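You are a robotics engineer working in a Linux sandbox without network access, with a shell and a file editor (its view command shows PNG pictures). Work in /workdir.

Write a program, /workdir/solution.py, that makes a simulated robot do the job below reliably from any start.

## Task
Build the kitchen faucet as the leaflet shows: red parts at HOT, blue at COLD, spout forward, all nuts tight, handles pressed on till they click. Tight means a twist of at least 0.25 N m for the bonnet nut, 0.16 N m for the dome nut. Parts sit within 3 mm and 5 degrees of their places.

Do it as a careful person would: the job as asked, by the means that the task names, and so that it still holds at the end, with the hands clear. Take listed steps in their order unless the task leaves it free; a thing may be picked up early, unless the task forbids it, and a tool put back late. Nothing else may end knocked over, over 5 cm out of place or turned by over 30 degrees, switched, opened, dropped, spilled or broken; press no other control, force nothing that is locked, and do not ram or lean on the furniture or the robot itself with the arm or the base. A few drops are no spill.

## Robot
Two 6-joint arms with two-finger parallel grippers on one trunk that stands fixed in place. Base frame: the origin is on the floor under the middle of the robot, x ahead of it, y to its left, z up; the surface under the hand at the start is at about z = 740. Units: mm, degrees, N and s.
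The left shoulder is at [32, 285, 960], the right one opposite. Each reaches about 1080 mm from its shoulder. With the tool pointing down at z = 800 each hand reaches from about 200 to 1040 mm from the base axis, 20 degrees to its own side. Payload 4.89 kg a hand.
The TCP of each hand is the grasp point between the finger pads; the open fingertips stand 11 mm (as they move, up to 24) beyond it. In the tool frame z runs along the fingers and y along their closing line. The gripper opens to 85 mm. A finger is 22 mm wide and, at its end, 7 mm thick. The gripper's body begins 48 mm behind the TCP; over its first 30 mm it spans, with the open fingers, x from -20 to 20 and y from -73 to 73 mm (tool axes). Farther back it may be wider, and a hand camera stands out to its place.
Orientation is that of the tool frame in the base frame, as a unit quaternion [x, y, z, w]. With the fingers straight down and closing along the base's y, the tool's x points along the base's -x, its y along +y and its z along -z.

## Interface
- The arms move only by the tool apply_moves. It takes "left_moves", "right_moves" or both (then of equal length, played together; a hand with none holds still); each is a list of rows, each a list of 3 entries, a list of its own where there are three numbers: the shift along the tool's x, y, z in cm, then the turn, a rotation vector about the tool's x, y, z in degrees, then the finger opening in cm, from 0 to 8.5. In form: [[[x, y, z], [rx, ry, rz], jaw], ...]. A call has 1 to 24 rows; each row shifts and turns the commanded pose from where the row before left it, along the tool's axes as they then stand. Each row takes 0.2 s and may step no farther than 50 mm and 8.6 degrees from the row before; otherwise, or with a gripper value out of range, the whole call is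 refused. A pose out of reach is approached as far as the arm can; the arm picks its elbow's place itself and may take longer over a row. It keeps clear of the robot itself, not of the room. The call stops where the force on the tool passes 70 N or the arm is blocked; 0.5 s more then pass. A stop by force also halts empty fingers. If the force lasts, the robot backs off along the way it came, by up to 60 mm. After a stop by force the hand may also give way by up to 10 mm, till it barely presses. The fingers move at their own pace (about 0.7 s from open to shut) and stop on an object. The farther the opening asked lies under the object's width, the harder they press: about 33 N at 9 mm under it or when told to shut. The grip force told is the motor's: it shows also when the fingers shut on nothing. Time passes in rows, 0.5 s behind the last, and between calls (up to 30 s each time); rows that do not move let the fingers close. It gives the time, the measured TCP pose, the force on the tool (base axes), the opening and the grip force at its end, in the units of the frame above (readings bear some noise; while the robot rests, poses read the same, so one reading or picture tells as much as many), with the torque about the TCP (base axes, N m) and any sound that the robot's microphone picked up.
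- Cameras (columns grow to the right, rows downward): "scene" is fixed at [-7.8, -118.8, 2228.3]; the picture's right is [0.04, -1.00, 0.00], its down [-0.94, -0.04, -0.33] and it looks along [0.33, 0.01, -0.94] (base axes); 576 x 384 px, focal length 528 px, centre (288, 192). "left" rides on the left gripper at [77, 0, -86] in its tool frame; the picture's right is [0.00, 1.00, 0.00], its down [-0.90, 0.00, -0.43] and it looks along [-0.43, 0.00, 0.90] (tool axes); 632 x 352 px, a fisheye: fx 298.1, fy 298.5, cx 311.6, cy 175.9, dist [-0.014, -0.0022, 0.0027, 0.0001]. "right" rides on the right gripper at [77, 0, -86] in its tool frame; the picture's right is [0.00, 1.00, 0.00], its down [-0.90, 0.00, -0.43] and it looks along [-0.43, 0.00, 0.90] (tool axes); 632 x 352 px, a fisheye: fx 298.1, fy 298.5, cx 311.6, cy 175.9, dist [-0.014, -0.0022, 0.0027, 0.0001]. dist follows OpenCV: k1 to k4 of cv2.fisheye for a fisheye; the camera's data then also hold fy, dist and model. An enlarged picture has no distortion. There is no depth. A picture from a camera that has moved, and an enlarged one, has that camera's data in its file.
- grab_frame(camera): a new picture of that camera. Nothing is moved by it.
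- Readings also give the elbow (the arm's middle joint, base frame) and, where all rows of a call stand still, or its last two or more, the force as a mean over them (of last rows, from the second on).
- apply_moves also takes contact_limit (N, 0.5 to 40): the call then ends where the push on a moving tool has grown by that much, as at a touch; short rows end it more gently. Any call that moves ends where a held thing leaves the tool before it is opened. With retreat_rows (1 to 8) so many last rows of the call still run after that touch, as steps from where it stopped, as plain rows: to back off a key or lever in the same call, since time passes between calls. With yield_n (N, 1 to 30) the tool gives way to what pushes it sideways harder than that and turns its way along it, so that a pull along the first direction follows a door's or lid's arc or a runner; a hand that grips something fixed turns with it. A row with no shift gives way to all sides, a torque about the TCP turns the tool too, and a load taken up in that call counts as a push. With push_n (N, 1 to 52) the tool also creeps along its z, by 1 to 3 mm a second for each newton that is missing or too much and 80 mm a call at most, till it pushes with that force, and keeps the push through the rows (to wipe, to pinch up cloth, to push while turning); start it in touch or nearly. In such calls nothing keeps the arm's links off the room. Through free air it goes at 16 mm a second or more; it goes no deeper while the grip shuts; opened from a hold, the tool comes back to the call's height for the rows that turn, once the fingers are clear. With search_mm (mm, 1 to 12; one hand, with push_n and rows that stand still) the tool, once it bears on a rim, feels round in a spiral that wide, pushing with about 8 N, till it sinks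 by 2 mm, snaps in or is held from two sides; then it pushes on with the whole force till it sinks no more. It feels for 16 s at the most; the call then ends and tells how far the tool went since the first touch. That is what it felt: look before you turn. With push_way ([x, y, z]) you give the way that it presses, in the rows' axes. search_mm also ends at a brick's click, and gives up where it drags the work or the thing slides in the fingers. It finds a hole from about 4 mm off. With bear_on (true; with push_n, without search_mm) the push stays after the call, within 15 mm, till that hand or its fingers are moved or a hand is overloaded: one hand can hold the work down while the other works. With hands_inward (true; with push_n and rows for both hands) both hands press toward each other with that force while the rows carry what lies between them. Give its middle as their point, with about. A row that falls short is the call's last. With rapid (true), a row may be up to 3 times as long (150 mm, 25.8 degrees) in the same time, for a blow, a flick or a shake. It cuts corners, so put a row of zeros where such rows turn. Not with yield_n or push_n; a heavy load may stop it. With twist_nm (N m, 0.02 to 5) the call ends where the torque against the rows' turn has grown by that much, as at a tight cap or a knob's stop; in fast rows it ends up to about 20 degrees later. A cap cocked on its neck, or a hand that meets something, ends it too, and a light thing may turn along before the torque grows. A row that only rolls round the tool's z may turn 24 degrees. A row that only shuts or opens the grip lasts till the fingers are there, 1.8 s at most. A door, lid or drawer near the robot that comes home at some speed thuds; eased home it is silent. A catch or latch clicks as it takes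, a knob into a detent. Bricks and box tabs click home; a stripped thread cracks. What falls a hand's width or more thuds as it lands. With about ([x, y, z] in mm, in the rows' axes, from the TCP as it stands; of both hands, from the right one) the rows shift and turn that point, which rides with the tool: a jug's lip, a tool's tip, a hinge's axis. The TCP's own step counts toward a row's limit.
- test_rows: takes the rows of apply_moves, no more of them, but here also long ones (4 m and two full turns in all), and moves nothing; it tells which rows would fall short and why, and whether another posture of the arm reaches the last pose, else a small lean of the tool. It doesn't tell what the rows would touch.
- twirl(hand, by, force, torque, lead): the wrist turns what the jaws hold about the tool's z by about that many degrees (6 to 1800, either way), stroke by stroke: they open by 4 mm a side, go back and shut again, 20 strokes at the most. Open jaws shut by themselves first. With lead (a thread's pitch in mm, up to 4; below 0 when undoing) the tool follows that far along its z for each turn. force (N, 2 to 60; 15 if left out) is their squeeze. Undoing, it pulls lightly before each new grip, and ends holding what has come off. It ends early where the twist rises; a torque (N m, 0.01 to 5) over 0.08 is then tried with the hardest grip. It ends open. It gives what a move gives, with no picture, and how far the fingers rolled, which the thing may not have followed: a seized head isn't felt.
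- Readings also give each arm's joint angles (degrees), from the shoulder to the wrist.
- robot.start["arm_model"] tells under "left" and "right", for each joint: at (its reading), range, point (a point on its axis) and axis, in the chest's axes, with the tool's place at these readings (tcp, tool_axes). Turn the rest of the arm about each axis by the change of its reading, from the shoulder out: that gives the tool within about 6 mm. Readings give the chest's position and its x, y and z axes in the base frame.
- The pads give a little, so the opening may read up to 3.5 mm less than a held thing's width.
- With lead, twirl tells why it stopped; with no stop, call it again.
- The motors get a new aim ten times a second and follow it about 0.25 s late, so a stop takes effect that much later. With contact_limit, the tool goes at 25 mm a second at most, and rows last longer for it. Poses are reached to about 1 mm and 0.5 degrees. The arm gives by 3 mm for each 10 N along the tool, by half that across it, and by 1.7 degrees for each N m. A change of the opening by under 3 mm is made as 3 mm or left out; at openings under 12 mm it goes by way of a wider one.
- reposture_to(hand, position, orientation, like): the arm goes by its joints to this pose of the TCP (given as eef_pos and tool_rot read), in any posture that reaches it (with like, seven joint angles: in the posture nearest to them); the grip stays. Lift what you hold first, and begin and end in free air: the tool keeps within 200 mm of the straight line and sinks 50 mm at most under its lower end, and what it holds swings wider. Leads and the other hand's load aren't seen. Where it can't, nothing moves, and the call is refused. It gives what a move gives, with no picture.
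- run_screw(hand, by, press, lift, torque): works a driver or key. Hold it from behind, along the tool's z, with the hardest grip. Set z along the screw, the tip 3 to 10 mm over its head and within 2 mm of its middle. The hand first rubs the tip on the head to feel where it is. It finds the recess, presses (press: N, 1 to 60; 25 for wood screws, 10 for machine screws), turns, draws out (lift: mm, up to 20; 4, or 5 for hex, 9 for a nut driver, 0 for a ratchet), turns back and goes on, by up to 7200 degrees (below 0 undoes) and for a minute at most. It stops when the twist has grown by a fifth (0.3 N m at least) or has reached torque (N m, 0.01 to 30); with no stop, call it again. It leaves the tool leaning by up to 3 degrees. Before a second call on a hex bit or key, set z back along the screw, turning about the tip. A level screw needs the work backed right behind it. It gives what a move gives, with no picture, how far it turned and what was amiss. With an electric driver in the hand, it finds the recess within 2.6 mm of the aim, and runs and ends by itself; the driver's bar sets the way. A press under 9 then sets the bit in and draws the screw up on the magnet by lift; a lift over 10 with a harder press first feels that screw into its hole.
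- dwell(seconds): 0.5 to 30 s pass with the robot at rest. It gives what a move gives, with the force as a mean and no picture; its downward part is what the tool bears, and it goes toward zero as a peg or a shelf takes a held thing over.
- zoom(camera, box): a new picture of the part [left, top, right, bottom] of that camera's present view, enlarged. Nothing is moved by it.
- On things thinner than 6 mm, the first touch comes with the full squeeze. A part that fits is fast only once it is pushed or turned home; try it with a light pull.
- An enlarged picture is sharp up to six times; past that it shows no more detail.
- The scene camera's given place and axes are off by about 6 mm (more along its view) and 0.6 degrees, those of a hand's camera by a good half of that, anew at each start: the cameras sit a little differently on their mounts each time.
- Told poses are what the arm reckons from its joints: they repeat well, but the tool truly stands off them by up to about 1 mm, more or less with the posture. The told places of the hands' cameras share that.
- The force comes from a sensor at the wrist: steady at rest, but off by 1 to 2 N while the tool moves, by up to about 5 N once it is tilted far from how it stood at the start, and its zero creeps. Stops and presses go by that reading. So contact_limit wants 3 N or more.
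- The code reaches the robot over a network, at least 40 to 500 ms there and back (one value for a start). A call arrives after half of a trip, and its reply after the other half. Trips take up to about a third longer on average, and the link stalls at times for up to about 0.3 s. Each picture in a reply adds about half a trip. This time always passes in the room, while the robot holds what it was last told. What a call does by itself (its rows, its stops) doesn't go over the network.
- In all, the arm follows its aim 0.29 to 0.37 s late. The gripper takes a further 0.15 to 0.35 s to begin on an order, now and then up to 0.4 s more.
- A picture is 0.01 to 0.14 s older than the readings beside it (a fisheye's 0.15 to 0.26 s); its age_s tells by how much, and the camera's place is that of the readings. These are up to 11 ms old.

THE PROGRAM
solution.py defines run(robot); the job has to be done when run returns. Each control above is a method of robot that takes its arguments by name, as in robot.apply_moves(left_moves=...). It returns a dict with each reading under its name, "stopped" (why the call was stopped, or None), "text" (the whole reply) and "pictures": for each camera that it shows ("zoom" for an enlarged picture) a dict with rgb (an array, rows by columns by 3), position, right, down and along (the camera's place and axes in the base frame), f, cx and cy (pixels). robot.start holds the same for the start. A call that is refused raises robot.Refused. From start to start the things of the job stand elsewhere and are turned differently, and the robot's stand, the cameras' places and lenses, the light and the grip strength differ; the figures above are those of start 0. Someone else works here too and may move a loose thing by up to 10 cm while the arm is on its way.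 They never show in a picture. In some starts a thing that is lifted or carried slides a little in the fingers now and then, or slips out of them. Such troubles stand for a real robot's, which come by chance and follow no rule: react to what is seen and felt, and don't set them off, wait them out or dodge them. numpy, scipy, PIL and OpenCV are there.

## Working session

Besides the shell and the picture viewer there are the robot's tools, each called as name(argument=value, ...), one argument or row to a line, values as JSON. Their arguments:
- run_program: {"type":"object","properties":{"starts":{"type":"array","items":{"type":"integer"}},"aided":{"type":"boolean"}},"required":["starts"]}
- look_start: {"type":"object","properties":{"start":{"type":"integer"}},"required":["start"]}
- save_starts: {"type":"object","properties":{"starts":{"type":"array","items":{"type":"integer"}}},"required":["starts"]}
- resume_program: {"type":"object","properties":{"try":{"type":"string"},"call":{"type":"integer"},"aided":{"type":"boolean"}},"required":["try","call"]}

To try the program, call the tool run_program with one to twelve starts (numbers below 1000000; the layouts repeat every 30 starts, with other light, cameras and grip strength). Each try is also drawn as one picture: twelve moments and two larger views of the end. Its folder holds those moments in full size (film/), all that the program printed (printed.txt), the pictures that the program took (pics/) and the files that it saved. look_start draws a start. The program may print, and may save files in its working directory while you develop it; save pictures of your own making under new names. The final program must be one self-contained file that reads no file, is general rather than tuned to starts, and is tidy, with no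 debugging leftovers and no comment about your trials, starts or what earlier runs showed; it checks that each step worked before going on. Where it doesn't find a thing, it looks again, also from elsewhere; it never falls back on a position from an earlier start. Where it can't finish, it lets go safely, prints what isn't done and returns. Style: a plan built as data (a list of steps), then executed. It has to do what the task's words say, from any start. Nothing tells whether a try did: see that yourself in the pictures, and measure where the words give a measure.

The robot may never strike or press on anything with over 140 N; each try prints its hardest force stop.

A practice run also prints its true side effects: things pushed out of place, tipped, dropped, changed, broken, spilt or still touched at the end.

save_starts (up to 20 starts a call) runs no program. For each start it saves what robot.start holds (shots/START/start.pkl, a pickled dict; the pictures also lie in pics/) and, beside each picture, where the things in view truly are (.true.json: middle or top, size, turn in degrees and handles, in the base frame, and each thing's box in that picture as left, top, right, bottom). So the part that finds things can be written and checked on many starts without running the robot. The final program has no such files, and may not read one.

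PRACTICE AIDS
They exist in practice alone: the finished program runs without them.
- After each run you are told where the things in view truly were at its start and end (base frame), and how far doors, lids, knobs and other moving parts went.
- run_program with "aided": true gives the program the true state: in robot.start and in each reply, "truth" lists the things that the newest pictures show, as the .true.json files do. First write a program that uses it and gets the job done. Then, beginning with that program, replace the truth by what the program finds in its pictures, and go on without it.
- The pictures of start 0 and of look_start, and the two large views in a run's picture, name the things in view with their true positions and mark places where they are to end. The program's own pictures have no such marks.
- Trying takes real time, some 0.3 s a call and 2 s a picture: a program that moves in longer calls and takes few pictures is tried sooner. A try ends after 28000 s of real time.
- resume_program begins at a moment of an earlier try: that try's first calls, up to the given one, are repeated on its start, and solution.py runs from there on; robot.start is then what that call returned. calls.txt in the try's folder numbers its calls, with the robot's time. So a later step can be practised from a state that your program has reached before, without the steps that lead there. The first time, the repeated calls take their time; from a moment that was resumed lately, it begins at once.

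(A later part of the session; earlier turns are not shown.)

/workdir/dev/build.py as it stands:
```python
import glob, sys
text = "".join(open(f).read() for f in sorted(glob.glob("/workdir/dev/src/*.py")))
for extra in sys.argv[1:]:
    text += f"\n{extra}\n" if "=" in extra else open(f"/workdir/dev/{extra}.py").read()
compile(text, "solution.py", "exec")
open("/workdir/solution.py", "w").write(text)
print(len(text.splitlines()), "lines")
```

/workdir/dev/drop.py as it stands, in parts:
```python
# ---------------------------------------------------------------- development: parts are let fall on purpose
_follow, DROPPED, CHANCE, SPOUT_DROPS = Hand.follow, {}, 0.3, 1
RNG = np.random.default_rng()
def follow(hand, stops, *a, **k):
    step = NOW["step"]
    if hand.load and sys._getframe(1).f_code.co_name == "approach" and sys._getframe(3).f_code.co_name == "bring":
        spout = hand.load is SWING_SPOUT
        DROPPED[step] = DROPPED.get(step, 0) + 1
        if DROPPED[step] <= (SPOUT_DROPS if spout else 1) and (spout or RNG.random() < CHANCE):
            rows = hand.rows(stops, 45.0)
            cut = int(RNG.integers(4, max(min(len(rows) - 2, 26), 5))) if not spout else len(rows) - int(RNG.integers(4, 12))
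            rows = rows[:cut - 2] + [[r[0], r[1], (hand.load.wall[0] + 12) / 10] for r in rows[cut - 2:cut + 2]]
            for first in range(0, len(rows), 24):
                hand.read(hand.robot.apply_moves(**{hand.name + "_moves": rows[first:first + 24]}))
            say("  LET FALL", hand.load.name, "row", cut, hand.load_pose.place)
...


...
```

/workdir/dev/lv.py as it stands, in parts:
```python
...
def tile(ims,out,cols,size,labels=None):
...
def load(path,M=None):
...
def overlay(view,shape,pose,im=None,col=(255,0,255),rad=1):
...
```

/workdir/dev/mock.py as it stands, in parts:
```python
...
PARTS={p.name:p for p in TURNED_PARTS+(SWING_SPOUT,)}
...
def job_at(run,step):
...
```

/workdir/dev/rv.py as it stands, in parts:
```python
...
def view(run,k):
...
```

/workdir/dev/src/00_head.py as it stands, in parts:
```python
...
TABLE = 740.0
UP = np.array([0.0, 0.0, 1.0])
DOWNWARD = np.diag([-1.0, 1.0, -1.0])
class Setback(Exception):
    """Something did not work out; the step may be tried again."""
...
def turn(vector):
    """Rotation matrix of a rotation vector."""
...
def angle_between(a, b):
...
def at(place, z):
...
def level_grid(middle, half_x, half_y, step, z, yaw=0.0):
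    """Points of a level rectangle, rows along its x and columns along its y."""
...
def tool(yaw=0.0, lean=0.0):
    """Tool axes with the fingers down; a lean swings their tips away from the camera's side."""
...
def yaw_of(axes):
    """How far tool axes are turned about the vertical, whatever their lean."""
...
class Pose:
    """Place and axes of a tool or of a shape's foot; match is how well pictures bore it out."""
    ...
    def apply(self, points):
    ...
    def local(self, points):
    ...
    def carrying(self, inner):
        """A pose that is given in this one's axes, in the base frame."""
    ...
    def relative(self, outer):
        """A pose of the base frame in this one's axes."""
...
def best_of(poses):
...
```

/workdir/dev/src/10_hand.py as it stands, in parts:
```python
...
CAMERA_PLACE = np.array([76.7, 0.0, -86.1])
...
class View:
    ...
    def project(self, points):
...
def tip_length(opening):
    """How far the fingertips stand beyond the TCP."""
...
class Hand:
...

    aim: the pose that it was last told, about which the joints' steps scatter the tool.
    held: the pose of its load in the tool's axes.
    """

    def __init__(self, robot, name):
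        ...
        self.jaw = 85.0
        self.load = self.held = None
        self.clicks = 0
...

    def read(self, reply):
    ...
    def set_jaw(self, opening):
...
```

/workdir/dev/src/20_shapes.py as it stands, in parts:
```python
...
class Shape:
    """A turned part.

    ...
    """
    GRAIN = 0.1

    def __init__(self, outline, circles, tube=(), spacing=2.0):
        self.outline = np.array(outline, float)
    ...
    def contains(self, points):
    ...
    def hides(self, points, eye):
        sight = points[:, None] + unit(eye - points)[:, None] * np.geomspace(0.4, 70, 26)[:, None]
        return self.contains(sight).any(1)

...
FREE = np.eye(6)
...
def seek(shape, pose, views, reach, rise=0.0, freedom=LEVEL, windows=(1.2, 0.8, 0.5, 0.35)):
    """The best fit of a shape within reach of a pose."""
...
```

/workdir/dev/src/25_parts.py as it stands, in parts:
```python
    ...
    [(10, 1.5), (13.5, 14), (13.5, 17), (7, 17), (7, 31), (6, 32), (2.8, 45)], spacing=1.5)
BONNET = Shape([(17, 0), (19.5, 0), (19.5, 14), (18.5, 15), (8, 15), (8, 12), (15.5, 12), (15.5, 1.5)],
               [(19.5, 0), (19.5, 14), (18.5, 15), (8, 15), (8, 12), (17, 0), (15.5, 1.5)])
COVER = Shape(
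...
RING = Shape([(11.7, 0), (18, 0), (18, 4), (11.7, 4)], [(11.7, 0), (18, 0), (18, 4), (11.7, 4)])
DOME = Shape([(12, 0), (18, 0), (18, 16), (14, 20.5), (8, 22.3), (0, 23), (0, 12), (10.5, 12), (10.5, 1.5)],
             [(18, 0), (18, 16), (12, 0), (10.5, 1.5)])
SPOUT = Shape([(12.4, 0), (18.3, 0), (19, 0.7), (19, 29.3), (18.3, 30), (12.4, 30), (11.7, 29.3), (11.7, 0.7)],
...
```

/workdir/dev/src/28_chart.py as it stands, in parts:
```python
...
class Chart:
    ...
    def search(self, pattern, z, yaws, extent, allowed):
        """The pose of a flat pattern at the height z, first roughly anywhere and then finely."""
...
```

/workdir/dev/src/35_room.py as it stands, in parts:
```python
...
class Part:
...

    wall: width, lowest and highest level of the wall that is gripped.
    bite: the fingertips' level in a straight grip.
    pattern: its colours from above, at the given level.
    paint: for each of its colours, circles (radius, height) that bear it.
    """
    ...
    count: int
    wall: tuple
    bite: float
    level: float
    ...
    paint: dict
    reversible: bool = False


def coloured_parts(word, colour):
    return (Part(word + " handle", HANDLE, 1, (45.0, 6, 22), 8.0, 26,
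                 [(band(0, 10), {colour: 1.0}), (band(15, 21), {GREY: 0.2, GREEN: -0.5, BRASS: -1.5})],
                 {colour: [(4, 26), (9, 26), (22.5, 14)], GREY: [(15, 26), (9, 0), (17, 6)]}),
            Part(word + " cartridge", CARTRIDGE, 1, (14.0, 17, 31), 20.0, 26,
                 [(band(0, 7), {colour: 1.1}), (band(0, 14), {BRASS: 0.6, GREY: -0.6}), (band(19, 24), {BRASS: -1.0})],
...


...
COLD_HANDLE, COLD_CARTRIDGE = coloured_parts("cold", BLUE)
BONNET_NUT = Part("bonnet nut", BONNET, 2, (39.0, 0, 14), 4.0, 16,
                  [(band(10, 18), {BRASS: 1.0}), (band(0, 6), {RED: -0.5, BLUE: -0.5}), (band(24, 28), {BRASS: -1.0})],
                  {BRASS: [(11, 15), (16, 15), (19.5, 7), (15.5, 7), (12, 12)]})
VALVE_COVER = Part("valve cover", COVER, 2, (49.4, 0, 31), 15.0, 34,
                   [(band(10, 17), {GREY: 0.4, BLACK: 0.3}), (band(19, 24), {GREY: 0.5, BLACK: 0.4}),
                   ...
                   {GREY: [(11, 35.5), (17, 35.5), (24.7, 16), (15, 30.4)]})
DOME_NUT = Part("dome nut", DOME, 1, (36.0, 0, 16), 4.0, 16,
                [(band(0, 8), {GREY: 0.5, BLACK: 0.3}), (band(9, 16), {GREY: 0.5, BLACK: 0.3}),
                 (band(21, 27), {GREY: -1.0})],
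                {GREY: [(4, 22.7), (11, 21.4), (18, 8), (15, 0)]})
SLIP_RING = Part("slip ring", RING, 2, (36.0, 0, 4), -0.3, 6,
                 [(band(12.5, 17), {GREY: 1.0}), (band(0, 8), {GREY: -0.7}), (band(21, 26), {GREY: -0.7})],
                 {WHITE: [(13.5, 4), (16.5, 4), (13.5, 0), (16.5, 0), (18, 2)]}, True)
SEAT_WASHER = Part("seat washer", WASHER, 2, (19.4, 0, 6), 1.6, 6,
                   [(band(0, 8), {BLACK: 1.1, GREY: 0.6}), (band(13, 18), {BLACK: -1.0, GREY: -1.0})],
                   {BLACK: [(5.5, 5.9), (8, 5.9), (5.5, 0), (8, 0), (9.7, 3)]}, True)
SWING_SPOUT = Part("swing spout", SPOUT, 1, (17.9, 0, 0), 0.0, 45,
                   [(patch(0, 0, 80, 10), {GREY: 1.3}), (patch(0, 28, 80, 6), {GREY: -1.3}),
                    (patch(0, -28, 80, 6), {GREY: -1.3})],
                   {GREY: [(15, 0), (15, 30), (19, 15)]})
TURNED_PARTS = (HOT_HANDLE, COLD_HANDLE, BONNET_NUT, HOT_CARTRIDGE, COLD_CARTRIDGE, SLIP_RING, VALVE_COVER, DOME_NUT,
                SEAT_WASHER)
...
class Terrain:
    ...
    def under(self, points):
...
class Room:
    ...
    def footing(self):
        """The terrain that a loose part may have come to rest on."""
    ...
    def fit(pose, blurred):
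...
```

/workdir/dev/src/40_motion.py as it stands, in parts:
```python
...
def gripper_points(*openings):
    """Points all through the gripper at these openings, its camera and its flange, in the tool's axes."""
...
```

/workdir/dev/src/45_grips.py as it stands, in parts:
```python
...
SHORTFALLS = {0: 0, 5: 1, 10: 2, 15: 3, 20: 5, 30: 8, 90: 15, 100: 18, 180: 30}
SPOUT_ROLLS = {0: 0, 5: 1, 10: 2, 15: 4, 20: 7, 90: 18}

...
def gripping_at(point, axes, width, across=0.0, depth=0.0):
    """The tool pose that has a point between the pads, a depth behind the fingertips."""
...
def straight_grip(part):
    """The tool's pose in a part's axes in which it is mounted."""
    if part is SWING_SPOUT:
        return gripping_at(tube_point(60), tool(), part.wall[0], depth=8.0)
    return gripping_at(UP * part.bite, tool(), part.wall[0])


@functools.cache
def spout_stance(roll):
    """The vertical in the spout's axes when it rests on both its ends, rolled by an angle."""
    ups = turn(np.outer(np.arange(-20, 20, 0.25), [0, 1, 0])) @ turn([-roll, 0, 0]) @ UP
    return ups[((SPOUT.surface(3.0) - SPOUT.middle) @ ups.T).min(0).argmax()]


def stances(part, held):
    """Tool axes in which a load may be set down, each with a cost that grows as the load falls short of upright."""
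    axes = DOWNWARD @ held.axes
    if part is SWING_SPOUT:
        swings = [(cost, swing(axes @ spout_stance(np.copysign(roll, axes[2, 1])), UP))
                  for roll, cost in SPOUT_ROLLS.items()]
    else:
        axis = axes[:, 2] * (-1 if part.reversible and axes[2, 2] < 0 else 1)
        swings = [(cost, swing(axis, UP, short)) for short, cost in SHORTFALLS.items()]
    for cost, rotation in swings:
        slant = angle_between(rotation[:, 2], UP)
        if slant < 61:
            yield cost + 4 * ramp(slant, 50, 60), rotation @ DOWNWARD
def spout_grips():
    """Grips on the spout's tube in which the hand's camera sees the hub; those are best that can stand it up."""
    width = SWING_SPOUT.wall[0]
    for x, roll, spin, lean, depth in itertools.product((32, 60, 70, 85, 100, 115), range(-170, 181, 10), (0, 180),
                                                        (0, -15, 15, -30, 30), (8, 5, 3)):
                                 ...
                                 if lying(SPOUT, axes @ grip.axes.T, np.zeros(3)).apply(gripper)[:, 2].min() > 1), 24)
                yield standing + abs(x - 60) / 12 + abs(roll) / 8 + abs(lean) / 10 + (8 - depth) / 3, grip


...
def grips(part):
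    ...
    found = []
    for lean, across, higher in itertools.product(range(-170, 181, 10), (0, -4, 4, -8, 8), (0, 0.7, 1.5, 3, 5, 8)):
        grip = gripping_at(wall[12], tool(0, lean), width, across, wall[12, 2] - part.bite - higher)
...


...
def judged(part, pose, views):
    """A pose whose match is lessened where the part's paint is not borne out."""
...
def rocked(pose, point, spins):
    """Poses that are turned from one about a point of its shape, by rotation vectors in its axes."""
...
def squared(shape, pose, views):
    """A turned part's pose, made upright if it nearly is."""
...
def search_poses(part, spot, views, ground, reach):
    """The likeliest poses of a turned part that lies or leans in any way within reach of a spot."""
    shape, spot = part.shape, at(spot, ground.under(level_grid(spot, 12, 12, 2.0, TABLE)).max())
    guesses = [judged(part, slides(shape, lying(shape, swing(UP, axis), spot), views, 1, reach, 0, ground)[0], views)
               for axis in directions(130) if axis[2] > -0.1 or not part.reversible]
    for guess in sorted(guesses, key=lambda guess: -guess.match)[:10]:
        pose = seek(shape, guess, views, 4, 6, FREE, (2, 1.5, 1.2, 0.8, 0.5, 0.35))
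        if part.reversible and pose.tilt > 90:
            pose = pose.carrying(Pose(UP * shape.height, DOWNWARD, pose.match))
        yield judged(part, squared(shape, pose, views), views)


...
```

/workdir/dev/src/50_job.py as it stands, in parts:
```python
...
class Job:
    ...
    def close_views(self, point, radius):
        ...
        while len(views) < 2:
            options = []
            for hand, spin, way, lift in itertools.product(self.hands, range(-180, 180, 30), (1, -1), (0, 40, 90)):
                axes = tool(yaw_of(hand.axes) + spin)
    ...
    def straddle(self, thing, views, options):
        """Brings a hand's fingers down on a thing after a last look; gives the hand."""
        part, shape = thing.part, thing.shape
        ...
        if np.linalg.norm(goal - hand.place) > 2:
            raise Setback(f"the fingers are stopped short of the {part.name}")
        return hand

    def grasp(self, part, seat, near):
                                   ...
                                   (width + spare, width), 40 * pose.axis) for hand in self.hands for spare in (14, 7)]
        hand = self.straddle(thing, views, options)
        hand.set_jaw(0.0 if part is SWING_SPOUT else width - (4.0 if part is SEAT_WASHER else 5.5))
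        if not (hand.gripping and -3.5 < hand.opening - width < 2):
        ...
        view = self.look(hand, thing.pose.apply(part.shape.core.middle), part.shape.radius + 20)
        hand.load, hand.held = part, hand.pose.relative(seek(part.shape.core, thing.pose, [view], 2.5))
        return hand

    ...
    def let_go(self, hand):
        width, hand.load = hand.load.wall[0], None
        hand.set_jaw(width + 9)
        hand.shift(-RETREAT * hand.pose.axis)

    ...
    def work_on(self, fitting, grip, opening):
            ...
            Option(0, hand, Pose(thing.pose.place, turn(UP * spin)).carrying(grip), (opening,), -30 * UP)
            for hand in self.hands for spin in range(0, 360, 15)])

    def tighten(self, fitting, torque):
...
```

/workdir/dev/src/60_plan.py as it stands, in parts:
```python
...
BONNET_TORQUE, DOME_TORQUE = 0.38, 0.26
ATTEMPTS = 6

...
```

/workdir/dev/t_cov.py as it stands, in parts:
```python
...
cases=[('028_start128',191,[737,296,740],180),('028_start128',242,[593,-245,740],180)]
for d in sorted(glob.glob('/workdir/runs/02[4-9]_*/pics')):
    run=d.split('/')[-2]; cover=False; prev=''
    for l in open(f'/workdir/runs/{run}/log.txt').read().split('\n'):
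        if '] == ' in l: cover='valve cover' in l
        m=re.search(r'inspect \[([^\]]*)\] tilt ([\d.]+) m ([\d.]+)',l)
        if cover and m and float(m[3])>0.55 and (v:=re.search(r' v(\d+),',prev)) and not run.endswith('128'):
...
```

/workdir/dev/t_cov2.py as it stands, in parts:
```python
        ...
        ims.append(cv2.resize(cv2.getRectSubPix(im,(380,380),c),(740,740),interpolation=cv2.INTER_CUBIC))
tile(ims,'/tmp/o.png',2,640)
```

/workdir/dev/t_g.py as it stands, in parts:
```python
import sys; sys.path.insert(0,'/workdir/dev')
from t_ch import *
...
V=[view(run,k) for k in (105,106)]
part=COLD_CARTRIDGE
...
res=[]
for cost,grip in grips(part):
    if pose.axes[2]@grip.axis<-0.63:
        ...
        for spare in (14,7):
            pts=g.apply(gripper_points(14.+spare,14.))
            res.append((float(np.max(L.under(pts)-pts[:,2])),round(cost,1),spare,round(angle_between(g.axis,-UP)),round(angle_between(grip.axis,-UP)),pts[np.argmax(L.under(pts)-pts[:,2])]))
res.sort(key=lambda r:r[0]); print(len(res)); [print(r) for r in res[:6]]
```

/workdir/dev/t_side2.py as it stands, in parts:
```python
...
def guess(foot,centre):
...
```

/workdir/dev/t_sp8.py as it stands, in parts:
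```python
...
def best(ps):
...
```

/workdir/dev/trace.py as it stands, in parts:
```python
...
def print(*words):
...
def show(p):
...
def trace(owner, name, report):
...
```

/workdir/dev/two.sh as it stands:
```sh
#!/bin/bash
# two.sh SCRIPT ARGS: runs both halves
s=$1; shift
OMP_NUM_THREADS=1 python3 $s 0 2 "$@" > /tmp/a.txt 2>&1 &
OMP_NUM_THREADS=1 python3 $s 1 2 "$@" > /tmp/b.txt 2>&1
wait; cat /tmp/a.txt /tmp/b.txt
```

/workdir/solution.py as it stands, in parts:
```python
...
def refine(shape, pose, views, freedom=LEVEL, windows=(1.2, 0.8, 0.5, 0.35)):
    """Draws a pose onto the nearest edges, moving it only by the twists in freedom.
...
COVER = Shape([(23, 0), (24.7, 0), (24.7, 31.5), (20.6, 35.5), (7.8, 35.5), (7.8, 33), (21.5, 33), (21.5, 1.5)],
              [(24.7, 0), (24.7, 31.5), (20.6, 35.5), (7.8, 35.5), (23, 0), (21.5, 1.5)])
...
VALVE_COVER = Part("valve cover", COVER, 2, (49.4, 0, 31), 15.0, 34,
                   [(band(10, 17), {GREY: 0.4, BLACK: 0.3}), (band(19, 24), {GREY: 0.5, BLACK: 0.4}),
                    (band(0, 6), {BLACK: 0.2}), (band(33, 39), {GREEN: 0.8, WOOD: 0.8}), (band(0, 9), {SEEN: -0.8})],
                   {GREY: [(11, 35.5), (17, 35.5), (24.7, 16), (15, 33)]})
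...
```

```bash
cd /workdir; cat > dev/t_tip.py <<'EOF'
import sys,re; sys.path.insert(0,'/workdir/dev')
from mock import *
ims=[];lab=[]
import collections; out=collections.defaultdict(list)
for d in sorted(glob.glob('/workdir/runs/02[4-9]_*/pics')):
    run=d.split('/')[-2]; name=None; prev=''; seen=set()
    for l in open(f'/workdir/runs/{run}/log.txt').read().split('\n'):
        if '] == ' in l: name=next((n for n in PARTS if n in l),None)
        m=re.search(r'inspect \[([^\]]*)\] tilt ([\d.]+) m ([\d.]+)',l)
        if name and 'spout' not in name and m and float(m[3])>0.5 and float(m[2])>35 and (v:=re.search(r' v(\d+),',prev)):
            key=name.replace('hot ','').replace('cold ','')
            out[key].append(f'{float(m[2]):.0f}:{m[3][1:]}')
            if key in('bonnet nut','dome nut') and len(ims)<8:
                p=np.array([float(a) for a in m[1].split()]); V=[view(run,int(v[1])+i) for i in (0,1)]
                R=job_at(run,4).room; part=PARTS[name]
                pose=best_of(search_poses(part,p,V,R.footing(),20))
                c=tuple(map(float,V[0].project(pose.apply(part.shape.middle))))
                ims.append(cv2.resize(cv2.getRectSubPix(overlay(V[0],part.shape,pose,rad=0.8),(300,300),c),(450,450))); lab.append(f'{key} {pose.tilt:.0f} {pose.match:.2f}')
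        prev=l
for k,v in out.items(): print(k,*v)
tile(ims,'/tmp/o.png',4,370,lab)
EOF
python3 dev/t_tip.py; sed -i 's/(0, -4, 4, -8, 8), (0, 0.7/(0, -4, 4, -6, 6, -8, 8), (0, 0.7/' dev/src/45_grips.py; python3 dev/t_g.py | cut -c1-120
```

```text
cartridge 74:.86 75:.90 47:.86 75:.86 121:.93 90:.88 74:.90 75:.64 109:.95 109:.94
valve cover 180:.64 90:.71 180:.66 180:.65 90:.71 180:.62 180:.61 88:.62 180:.62 90:.74 90:.67 180:.60 180:.63 90:.67 180:.62 90:.78 180:.65 89:.65
handle 180:.90 90:.94 180:.94 180:.94 90:.88 161:.92 90:.76 180:.95 90:.79
slip ring 89:.55 88:.60 89:.55
bonnet nut 177:.71 90:.59
[376.4 171.7 757. ] 108.83946723247904 0.9490134479717813 [ 0.9 -0.2 -0.3]
body edge [418] tip [418.2 163.8 742.5]
888
(25.136472347771473, np.float64(15.5), 14, 51, 110, array([419.2, 164.2, 750.9]))
(25.136472347771473, np.float64(15.5), 7, 51, 110, array([419.2, 164.2, 750.9]))
(25.136472347771473, np.float64(15.5), 14, 51, 110, array([419.2, 164.2, 750.9]))
(25.136472347771473, np.float64(15.5), 7, 51, 110, array([419.2, 164.2, 750.9]))
(25.54526403325815, np.float64(15.5), 14, 37, 110, array([419.5, 166.2, 750.5]))
(25.54526403325815, np.float64(15.5), 7, 37, 110, array([419.5, 166.2, 750.5]))
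```

View /tmp/o.png

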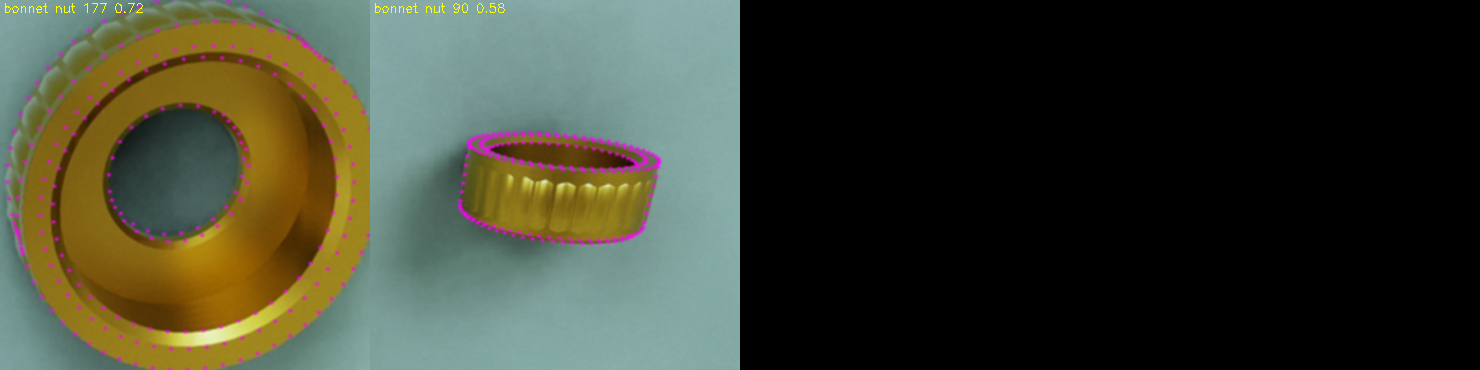

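```bash
cd /workdir; cat > /tmp/e5.py <<'EOF'
import sys; sys.path.insert(0,'dev'); from edit import sub
sub('35_room.py',
('''    wall: width, lowest and highest level of the wall that is gripped.
    bite: the fingertips' level in a straight grip.
''','''    walls: width, lowest and highest level of each wall that may be gripped; it is mounted by the first.
    bite: the fingertips' level in a straight grip.
'''),
('''    wall: tuple
''','''    walls: list
'''),
('''    reversible: bool = False

''','''    reversible: bool = False

    @property
    def width(self):
        return self.walls[0][0]

'''),
("HANDLE, 1, (45.0, 6, 22), 8.0","HANDLE, 1, [(45.0, 6, 22)], 8.0"),
("CARTRIDGE, 1, (14.0, 17, 31), 20.0","CARTRIDGE, 1, [(14.0, 17, 31), (20.0, 1.5, 14)], 20.0"),
("(39.0, 0, 14), 4.0","[(39.0, 0, 14)], 4.0"),("(49.4, 0, 31), 15.0","[(49.4, 0, 31)], 15.0"),
("(36.0, 0, 16), 4.0","[(36.0, 0, 16)], 4.0"),("(36.0, 0, 4), -0.3","[(36.0, 0, 4)], -0.3"),
("(19.4, 0, 6), 1.6","[(19.4, 0, 6)], 1.6"),("(17.9, 0, 0), 0.0","[(17.9, 0, 0)], 0.0"))
sub('10_hand.py',
('''    held: the pose of its load in the tool's axes.
''','''    held: the pose of its load in the tool's axes; span: the load's width between the fingers.
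'''),
("self.load = self.held = None","self.load = self.held = self.span = None"))
sub('45_grips.py',
("SPOUT_ROLLS = {0: 0, 5: 1, 10: 2, 15: 4, 20: 7, 90: 18}","SPOUT_ROLLS = {0: 0, 5: 1, 10: 2, 15: 4, 20: 7, 90: 18, 115: 21, 140: 23, 180: 30}"),
('''    width = SWING_SPOUT.wall[0]
''','''    width = SWING_SPOUT.width
'''),
("+ (8 - depth) / 3, grip\n","+ (8 - depth) / 3, grip, width\n"),
('''@functools.cache
def grips(part):
    """Tool poses in a part's axes that hold it well, each with a cost that grows with its slant."""
    if part is SWING_SPOUT:
        return list(spout_grips())
    width, low, high = part.wall
    wall = np.linspace(low, high, 25)[:, None] * UP
    fingers = gripper_points(width + 1.0)
    found = []
    for lean, across, higher in itertools.product(range(-170, 181, 10), (0, -4, 4, -6, 6, -8, 8), (0, 0.7, 1.5, 3, 5, 8)):
        grip = gripping_at(wall[12], tool(0, lean), width, across, wall[12, 2] - part.bite - higher)
        x, _, z = grip.local(wall).T
        held = np.mean((np.abs(x) < 10) & (z < tip_length(width)))
        if held * (high - low) > min(3.4, 0.6 * (high - low)) and not part.shape.contains(grip.apply(fingers)).any():
            found.append((abs(lean) / 8 + abs(across) / 8 + higher / 4 + 3 * (1 - held), grip))
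    least = min(cost for cost, _ in found)
    return [(cost - least, Pose(turn(UP * spin) @ grip.place, turn(UP * spin) @ grip.axes))
            for cost, grip in found for spin in range(0, 360, 15)]
''','''def wall_grips(part):
    """Grips on a turned part's walls that are clear of the rest of it; the straighter and fuller ones are best."""
    depth = np.mean(part.walls[0][1:]) - part.bite
    for (width, low, high), lean, across, higher in itertools.product(
            part.walls, range(-170, 181, 10), (0, -4, 4, -8, 8), (0, 0.7, 1.5, 3, 5, 8)):
        wall = np.linspace(low, high, 25)[:, None] * UP
        grip = gripping_at(wall[12], tool(0, lean), width, across, depth - higher)
        x, _, z = grip.local(wall).T
        held = np.mean((np.abs(x) < 10) & (z < tip_length(width)))
        if (held > min(3.4 / (high - low), 0.6)
                and not part.shape.contains(grip.apply(gripper_points(width + 1.0))).any()):
            yield abs(lean) / 8 + abs(across) / 8 + higher / 4 + 3 * (1 - held) + 12 * (width != part.width), grip, width


@functools.cache
def grips(part):
    """Ways to hold a part well: a cost, the tool's pose in the part's axes and the width between the fingers."""
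    if part is SWING_SPOUT:
        return list(spout_grips())
    found = list(wall_grips(part))
    least = min(cost for cost, _, _ in found)
    return [(cost - least, Pose(np.zeros(3), turn(UP * spin)).carrying(grip), width)
            for cost, grip, width in found for spin in range(0, 360, 15)]
'''))
import re
for f in ('45_grips.py','50_job.py'):
    p='dev/src/'+f; s=open(p).read(); s=s.replace('part.wall[0]','part.width'); open(p,'w').write(s)
sub('50_job.py',
('''after a last look; gives the hand."""''','''after a last look; gives the option that was taken."""'''),
('''            raise Setback(f"the fingers are stopped short of the {part.name}")
        return hand
''','''            raise Setback(f"the fingers are stopped short of the {part.name}")
        return option
'''),
('''        width, options = part.width, []
        for cost, grip in grips(part):''','''        options = []
        for cost, grip, width in grips(part):'''),
('''        hand = self.straddle(thing, views, options)
''','''        option = self.straddle(thing, views, options)
        hand, width = option.hand, option.openings[-1]
'''),
('''        hand.load, hand.held = part, hand.pose.relative(seek(part.shape.core, thing.pose, [view], 2.5))
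''','''        hand.load, hand.span = part, width
        hand.held = hand.pose.relative(seek(part.shape.core, thing.pose, [view], 2.5))
'''),
('''        width, hand.load = hand.load.wall[0], None
        hand.set_jaw(width + 9)
''','''        hand.load = None
        hand.set_jaw(hand.span + 9)
'''),
('''                               (part.width + 9,), -25 * UP)''','''                               (hand.span + 9,), -25 * UP)'''),
('''            for hand in self.hands for spin in range(0, 360, 15)])
''','''            for hand in self.hands for spin in range(0, 360, 15)]).hand
'''))
EOF
python3 /tmp/e5.py; grep -n "wall\b\|wall\[" dev/src/* dev/trace.py dev/drop.py | grep -v "45_grips"; grep -n "straddle" dev/trace.py; sed -i 's/hand.load.wall\[0\]/hand.span/' dev/drop.py
sed -i 's/for cost,grip in grips(part)/for cost,grip,w in grips(part)/; s/gripper_points(14.+spare,14.)/gripper_points(w+spare,w)/; s/res.sort(key=lambda r:r\[0\])/res.sort(key=lambda r:(r[0]>0,r[1]))/' dev/t_g.py; python3 dev/t_g.py | cut -c1-120
cat > dev/t_bon.py <<'EOF'
import sys,re; sys.path.insert(0,'/workdir/dev')
from mock import *
cases=[]
for d in sorted(glob.glob('/workdir/runs/02[4-9]_*/pics')):
    run=d.split('/')[-2]; on=False; prev=''
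    for l in open(f'/workdir/runs/{run}/log.txt').read().split('\n'):
        if '] == ' in l: on='mount the bonnet' in l
        m=re.search(r'inspect \[([^\]]*)\] tilt ([\d.]+) m ([\d.]+)',l)
        if on and m and float(m[3])>0.5 and float(m[2])>35 and (v:=re.search(r' v(\d+),',prev)):
            V=[view(run,int(v[1])+i) for i in (0,1)]
            cases.append((V,best_of(search_poses(BONNET_NUT,np.array([float(a) for a in m[1].split()]),V,job_at(run,4).room.footing(),20))))
        prev=l
for a,b,t in itertools.product((17,16.6,16.3),(1.5,1.8),(12,13,13.5)):
    S=Shape([(a, 0), (19.5, 0), (19.5, 14), (18.5, 15), (8, 15), (8, t), (a-b, t), (a-b, b)],[(19.5, 0), (19.5, 14), (18.5, 15), (8, 15), (8, t), (a, 0), (a-b, b)])
    P=[seek(S,p,V,2,2,FREE) for V,p in cases]
    print(a,b,t,*[f'{p.match:.2f} z{p.place[2]:.1f} t{p.tilt:.0f}' for p in P],sep=' | ')
EOF
python3 dev/t_bon.py | paste - - | expand -t 66
```

```text
dev/src/35_room.py:9:    walls: width, lowest and highest level of each wall that may be gripped; it is mounted by the first.
dev/drop.py:16:            rows = rows[:cut - 2] + [[r[0], r[1], (hand.load.wall[0] + 12) / 10] for r in rows[cut - 2:cut + 2]]
108:trace(Job, "straddle", lambda r, j, th, v, o: f"  straddle {r.name} {show(th.pose)} tool {r.place} yaw {yaw_of(r.axes):.0f} tilt {angle_between(r.pose.axis, -UP):.0f} jaw {r.jaw:.0f} v{len(SHOTS) - 1}")
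120:trace(G, "seek", lambda r, s, p, v, *a, **k: sys._getframe(2).f_code.co_name == "straddle" and f"   last {show(r)} moved {gap(r.place, p.place):.1f} {tags(v)}")
[376.4 171.7 757. ] 108.83946723247904 0.9490134479717813 [ 0.9 -0.2 -0.3]
body edge [418] tip [418.2 163.8 742.5]
2148
(-6.553294626979664, np.float64(23.4), 14, 30, 80, array([379.5, 147.1, 746.6]))
(-6.582644834612097, np.float64(23.4), 7, 30, 80, array([380.1, 150.6, 746.6]))
(-0.07088302881777508, np.float64(23.4), 14, 37, 80, array([420.3,  88. , 776.1]))
(-0.07088302881777508, np.float64(23.4), 7, 37, 80, array([420.3,  88. , 776.1]))
(-7.158057502351085, np.float64(23.5), 14, 30, 80, array([379.8, 146.9, 747.2]))
(-7.187407709983518, np.float64(23.5), 7, 30, 80, array([380.4, 150.4, 747.2]))
17 | 1.5 | 12 | 0.72 z754.4 t177 | 0.59 z759.5 t90                17 | 1.5 | 13 | 0.75 z754.3 t177 | 0.58 z759.4 t90
17 | 1.5 | 13.5 | 0.75 z754.3 t177 | 0.58 z759.4 t90              17 | 1.8 | 12 | 0.73 z754.9 t179 | 0.53 z759.5 t90
17 | 1.8 | 13 | 0.76 z754.9 t179 | 0.52 z759.5 t90                17 | 1.8 | 13.5 | 0.77 z754.8 t179 | 0.52 z759.5 t90
16.6 | 1.5 | 12 | 0.92 z754.7 t179 | 0.62 z759.6 t90              16.6 | 1.5 | 13 | 0.94 z754.7 t179 | 0.62 z759.6 t90
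16.6 | 1.5 | 13.5 | 0.95 z754.7 t179 | 0.62 z759.6 t90            16.6 | 1.8 | 12 | 0.82 z754.5 t179 | 0.53 z759.4 t90
16.6 | 1.8 | 13 | 0.83 z754.4 t179 | 0.53 z759.4 t90              16.6 | 1.8 | 13.5 | 0.85 z754.4 t179 | 0.53 z759.4 t90
16.3 | 1.5 | 12 | 0.86 z754.8 t179 | 0.60 z759.4 t91              16.3 | 1.5 | 13 | 0.86 z754.8 t179 | 0.60 z759.4 t91
16.3 | 1.5 | 13.5 | 0.87 z754.8 t179 | 0.60 z759.4 t91            16.3 | 1.8 | 12 | 0.77 z754.7 t179 | 0.55 z759.5 t90
16.3 | 1.8 | 13 | 0.77 z754.7 t180 | 0.55 z759.5 t90              16.3 | 1.8 | 13.5 | 0.79 z754.7 t180 | 0.55 z759.5 t90
```

```bash
cd /workdir; cat > /tmp/e6.py <<'EOF'
import sys; sys.path.insert(0,'dev'); from edit import sub
sub('25_parts.py',
('''BONNET = Shape([(17, 0), (19.5, 0), (19.5, 14), (18.5, 15), (8, 15), (8, 12), (15.5, 12), (15.5, 1.5)],
               [(19.5, 0), (19.5, 14), (18.5, 15), (8, 15), (8, 12), (17, 0), (15.5, 1.5)])''',
'''BONNET = Shape([(16.6, 0), (19.5, 0), (19.5, 14), (18.5, 15), (8, 15), (8, 13.5), (15.1, 13.5), (15.1, 1.5)],
               [(19.5, 0), (19.5, 14), (18.5, 15), (8, 15), (8, 13.5), (16.6, 0), (15.1, 1.5)])'''),
('''DOME = Shape([(12, 0), (18, 0), (18, 16), (14, 20.5), (8, 22.3), (0, 23), (0, 12), (10.5, 12), (10.5, 1.5)],
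             [(18, 0), (18, 16), (12, 0), (10.5, 1.5)])''',
'''DOME = Shape([(11.2, 0), (18, 0), (18, 16), (14, 20.5), (8, 22.3), (0, 23), (0, 12), (9.7, 12), (9.7, 1.5)],
             [(18, 0), (18, 16), (11.2, 0), (9.7, 1.5)])'''))
sub('35_room.py',("(15.5, 7), (12, 12)]","(15.1, 7), (12, 13.5)]"))
sub('60_plan.py',("ATTEMPTS = 6","ATTEMPTS = 9"))
p='dev/trace.py'; s=open(p).read()
s=s.replace('''straddle {r.name} {show(th.pose)} tool {r.place} yaw {yaw_of(r.axes):.0f} tilt {angle_between(r.pose.axis, -UP):.0f} jaw {r.jaw:.0f}''','''straddle {r.hand.name} {show(th.pose)} tool {r.hand.place} yaw {yaw_of(r.hand.axes):.0f} tilt {angle_between(r.hand.pose.axis, -UP):.0f} jaw {r.hand.jaw:.0f}''')
open(p,'w').write(s)
p='dev/drop.py'; s=open(p).read()
s=s.replace("{}, 0.3, 1","{}, 0.25, 1").replace("(spout or RNG.random() < CHANCE)","(hand.load is DOME_NUT or RNG.random() < (0.6 if spout else CHANCE))")
s=s.replace('''            for first in range(0, len(rows), 24):''','''            if hand.load is DOME_NUT:
                j = hand.jaw / 10
                rows = [[[0, 0, -2], [0, 0, 0], j]] * 4 + [[[0, 0, 0], [0, -8, 0], j]] * 9 + [[[0, 0, 0], [0, 0, 0], 5]] * 5 + [[[0, 0, 0], [0, 8, 0], 5]] * 9
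            for first in range(0, len(rows), 24):''')
open(p,'w').write(s)
EOF
python3 /tmp/e6.py; grep -n "ATTEMPTS" dev/build.py; python3 dev/build.py trace drop ATTEMPTS=5; python3 - <<'EOF'
import sys,time; sys.path.insert(0,'/workdir/dev')
from core import *
print(tool(0,0)@turn([0,-72,0])@CAMERA_PLACE)
for p in TURNED_PARTS+(SWING_SPOUT,):
    t=time.time(); g=grips(p); b=min(g,key=lambda q:q[0]); print(p.name,len(g),round(time.time()-t,1),b[1].place.round(1),straight_grip(p).place.round(1),b[2])
EOF
dev/two.sh dev/t_lie.py 12 | tail -22 | cut -c1-130
```

```text
2083 lines
[-105.59    0.    -46.34]
hot handle 24144 0.4 [ 0.  0. 30.] [ 0.  0. 30.] 45.0
cold handle 24144 0.4 [ 0.  0. 30.] [ 0.  0. 30.] 45.0
bonnet nut 18864 0.3 [ 0.   0.  26.9] [ 0.   0.  26.9] 39.0
hot cartridge 11352 0.4 [ 0.   0.  44.5] [ 0.   0.  44.5] 14.0
cold cartridge 11352 0.4 [ 0.   0.  44.5] [ 0.   0.  44.5] 14.0
slip ring 12960 0.2 [ 0.   0.  22.9] [-0.  -0.  22.9] 36.0
valve cover 18384 0.3 [ 0.   0.  36.3] [ 0.   0.  36.3] 49.4
dome nut 21792 0.4 [ 0.   0.  27.2] [ 0.   0.  27.2] 36.0
seat washer 8640 0.2 [ 0.  0. 26.] [ 0.  0. 26.] 19.4
swing spout 4177 4.4 [60.   0.  39.7] [60.   0.  39.7] 17.9
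26 028_start120 (232, 233) valve cover off 4 z 765.0 tilt 89.0 -> 0.63 d 1 tilt 86 ok
32 028_start123 (178, 179) bonnet nut off 29 z 760.0 tilt 90.0 -> 0.22 d 14 tilt 82 BAD
46 028_start127 (72, 73) hot cartridge off 19 z 755.0 tilt 74.0 -> 0.64 d 2 tilt 75 ok
52 028_start128 (246, 247) valve cover off 5 z 765.0 tilt 90.0 -> 0.52 d 0 tilt 87 BAD
2 bad of 27 cpu 141
11 027_start107 (195, 196) cold handle off 36 z 763.0 tilt 90.0 -> 0.06 d 19 tilt 116 BAD
15 027_start108 (223, 224) cold handle off 29 z 763.0 tilt 90.0 -> 0.00 d 25 tilt 0 BAD
33 028_start123 (180, 181) bonnet nut off 29 z 760.0 tilt 90.0 -> 0.13 d 15 tilt 102 BAD
3 bad of 26 cpu 118
```

```bash
cd /workdir; sed -i 's/\[0, -8, 0\], j\]\] \* 9/[0, 8, 0], j]] * 9/; s/\[0, 8, 0\], 5\]\] \* 9/[0, -8, 0], 5]] * 9/' dev/drop.py; grep -n "^ATTEMPTS" solution.py; cat dev/t_lie.py | tail -16; grep -h "valve cover" /tmp/a.txt /tmp/b.txt | cut -c1-120; cat > dev/t_cov3.py <<'EOF'
import sys; sys.path.insert(0,'/workdir/dev')
from mock import *
ims=[];lab=[]
for run,k,p in (('028_start128',246,[598,-262,765]),('028_start120',232,None)):
    if p is None:
        l=[l for l in open(f'/workdir/runs/{run}/log.txt') if f'v{k},' in l][0]; p=[float(a) for a in l.split('[')[2].split(']')[0].split()]
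    V=[view(run,k+i) for i in (0,1)]
    pose=best_of(search_poses(VALVE_COVER,np.array(p,float),V,job_at(run,4).room.footing(),25))
    for v in V:
        c=tuple(map(float,v.project(pose.apply(COVER.middle))))
        ims.append(cv2.resize(cv2.getRectSubPix(overlay(v,COVER,pose,rad=0.9),(400,400),c),(600,600))); lab.append(f'{pose.tilt:.0f} {pose.match:.2f} raw {refine(COVER,pose,V,FREE).match:.2f}')
tile(ims,'/tmp/o.png',4,380,lab)
EOF
python3 dev/t_cov3.py
```

```text
1828:ATTEMPTS = 9
2083:ATTEMPTS=5
    return out
def solve(c,reach=None):
    j=job_at(c['run'],c['step']); views=[view(c['run'],k) for k in c['views']]
    for v in views: v.screens=j.room.fixtures_near(c['point'])
    j.close_views=lambda *a: views
    guess=Pose(c['point']-c['part'].shape.middle)
    return j.inspect(c['part'],guess,*([reach] if reach else []))[0]
if __name__=='__main__':
    runs=sorted(r.split('/')[-1] for r in glob.glob('/workdir/runs/02[4-9]_*')+glob.glob('/workdir/runs/03*') if glob.glob(r+'/pics/*zoom.png') and glob.glob(r+'/shots.pkl') and len(states(r.split('/')[-1]))>4)
    C=cases(runs); k,n=int(sys.argv[1]),int(sys.argv[2]); bad=0; T=time.process_time()
    for i,c in list(enumerate(C))[k::n]:
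        p=solve(c,float(sys.argv[3]) if len(sys.argv)>3 else None); mid=p.apply(c['part'].shape.middle)
        ok=p.sure and np.linalg.norm(mid-c['true'])<4 and (abs(p.tilt-c['true_tilt'])<6 or c['part'].reversible and abs(180-p.tilt-c['true_tilt'])<6)
        bad+=not ok
        if not ok or p.match<0.65: print(i,c['run'],c['views'],c['part'].name,'off',round(float(gap(c['point'],c['true']))),'z',c['true'][2],'tilt',c['true_tilt'],'->',f"{p.match:.2f} d {np.linalg.norm(mid-c['true']):.0f} tilt {p.tilt:.0f}",'ok' if ok else 'BAD',flush=True)
    print(bad,'bad of',len(C[k::n]),'cpu',round(time.process_time()-T))
26 028_start120 (232, 233) valve cover off 4 z 765.0 tilt 89.0 -> 0.63 d 1 tilt 86 ok
52 028_start128 (246, 247) valve cover off 5 z 765.0 tilt 90.0 -> 0.52 d 0 tilt 87 BAD
```

View /tmp/o.png

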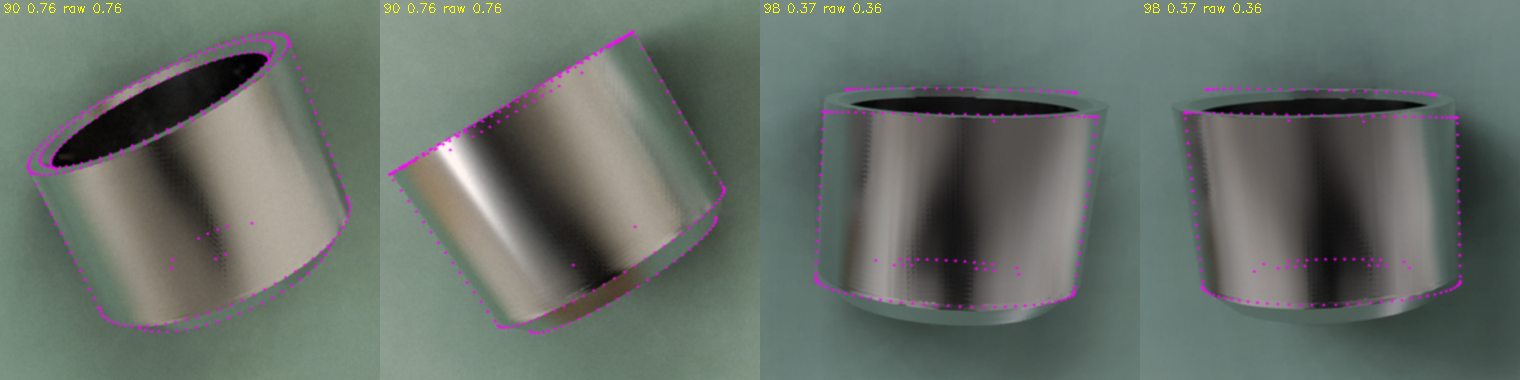

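```bash
cd /workdir; cat > /tmp/e7.py <<'EOF'
import sys; sys.path.insert(0,'dev'); from edit import sub
sub('20_shapes.py',
("np.geomspace(0.4, 70, 26)[:, None]","self.DEPTHS[:, None]"),
("    GRAIN = 0.1\n","    GRAIN = 0.1\n    DEPTHS = np.concatenate([np.geomspace(0.4, 8, 10), np.arange(10.5, 60, 2.7)])\n"))
sub('45_grips.py',
('''    shape, spot = part.shape, at(spot, ground.under(level_grid(spot, 12, 12, 2.0, TABLE)).max())
''','''    def fit(guess):
        pose = seek(shape, guess, views, 4, 6, FREE, (2, 1.5, 1.2, 0.8, 0.5, 0.35))
        if part.reversible and pose.tilt > 90:
            pose = pose.carrying(Pose(UP * shape.height, DOWNWARD, pose.match))
        return judged(part, squared(shape, pose, views), views)

    shape, spot = part.shape, at(spot, ground.under(level_grid(spot, 12, 12, 2.0, TABLE)).max())
'''),
('''    for guess in sorted(guesses, key=lambda guess: -guess.match)[:10]:
        pose = seek(shape, guess, views, 4, 6, FREE, (2, 1.5, 1.2, 0.8, 0.5, 0.35))
        if part.reversible and pose.tilt > 90:
            pose = pose.carrying(Pose(UP * shape.height, DOWNWARD, pose.match))
        yield judged(part, squared(shape, pose, views), views)
''','''    poses = [fit(guess) for guess in sorted(guesses, key=lambda guess: -guess.match)[:10]]
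    for pose in rocked(best_of(poses), shape.middle, [(0, 0, 0), (180, 0, 0)]):
        poses += map(fit, rocked(pose, shape.middle, itertools.product((0, -7, 7), (0, -7, 7), [0])))
    return poses
'''))
EOF
python3 /tmp/e7.py; python3 dev/t_cov3.py; dev/two.sh dev/t_lie.py 12 | cut -c1-130;  dev/two.sh dev/t_lie.py 45 | cut -c1-130
```

```text
32 028_start123 (178, 179) bonnet nut off 29 z 760.0 tilt 90.0 -> 0.28 d 12 tilt 104 BAD
46 028_start127 (72, 73) hot cartridge off 19 z 755.0 tilt 74.0 -> 0.07 d 22 tilt 82 BAD
2 bad of 27 cpu 233
11 027_start107 (195, 196) cold handle off 36 z 763.0 tilt 90.0 -> 0.25 d 4 tilt 88 BAD
33 028_start123 (180, 181) bonnet nut off 29 z 760.0 tilt 90.0 -> 0.21 d 13 tilt 104 BAD
2 bad of 26 cpu 195
Still running in the background as job /tmp/bash_jobs.1000/3d42668d2227 (pid 4988).
```

```bash
sleep 60; cat /tmp/bash_jobs.1000/3d42668d2227/rc; cat /tmp/bash_jobs.1000/3d42668d2227/stdout | tail -12; cat /tmp/bash_jobs.1000/3d42668d2227/stderr | tail -5
```

```text
0
32 028_start123 (178, 179) bonnet nut off 29 z 760.0 tilt 90.0 -> 0.28 d 12 tilt 104 BAD
46 028_start127 (72, 73) hot cartridge off 19 z 755.0 tilt 74.0 -> 0.07 d 22 tilt 82 BAD
2 bad of 27 cpu 233
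11 027_start107 (195, 196) cold handle off 36 z 763.0 tilt 90.0 -> 0.25 d 4 tilt 88 BAD
33 028_start123 (180, 181) bonnet nut off 29 z 760.0 tilt 90.0 -> 0.21 d 13 tilt 104 BAD
2 bad of 26 cpu 195
4 024_start65 (30, 31) seat washer off 3 z 754.0 tilt 34.0 -> 0.54 d 2 tilt 16 BAD
1 bad of 27 cpu 373
33 028_start123 (180, 181) bonnet nut off 29 z 760.0 tilt 90.0 -> 0.64 d 1 tilt 90 ok
41 028_start125 (30, 31) seat washer off 2 z 754.0 tilt 34.0 -> 0.60 d 2 tilt 21 BAD
1 bad of 26 cpu 318
```

```bash
cd /workdir; python3 dev/build.py trace drop ATTEMPTS=5; python3 -c "import ast;ast.parse(open('solution.py').read())"; python3 -m pyflakes solution.py 2>/dev/null | head; cp -r dev/src /tmp/src_bak8
```

```text
2089 lines
```

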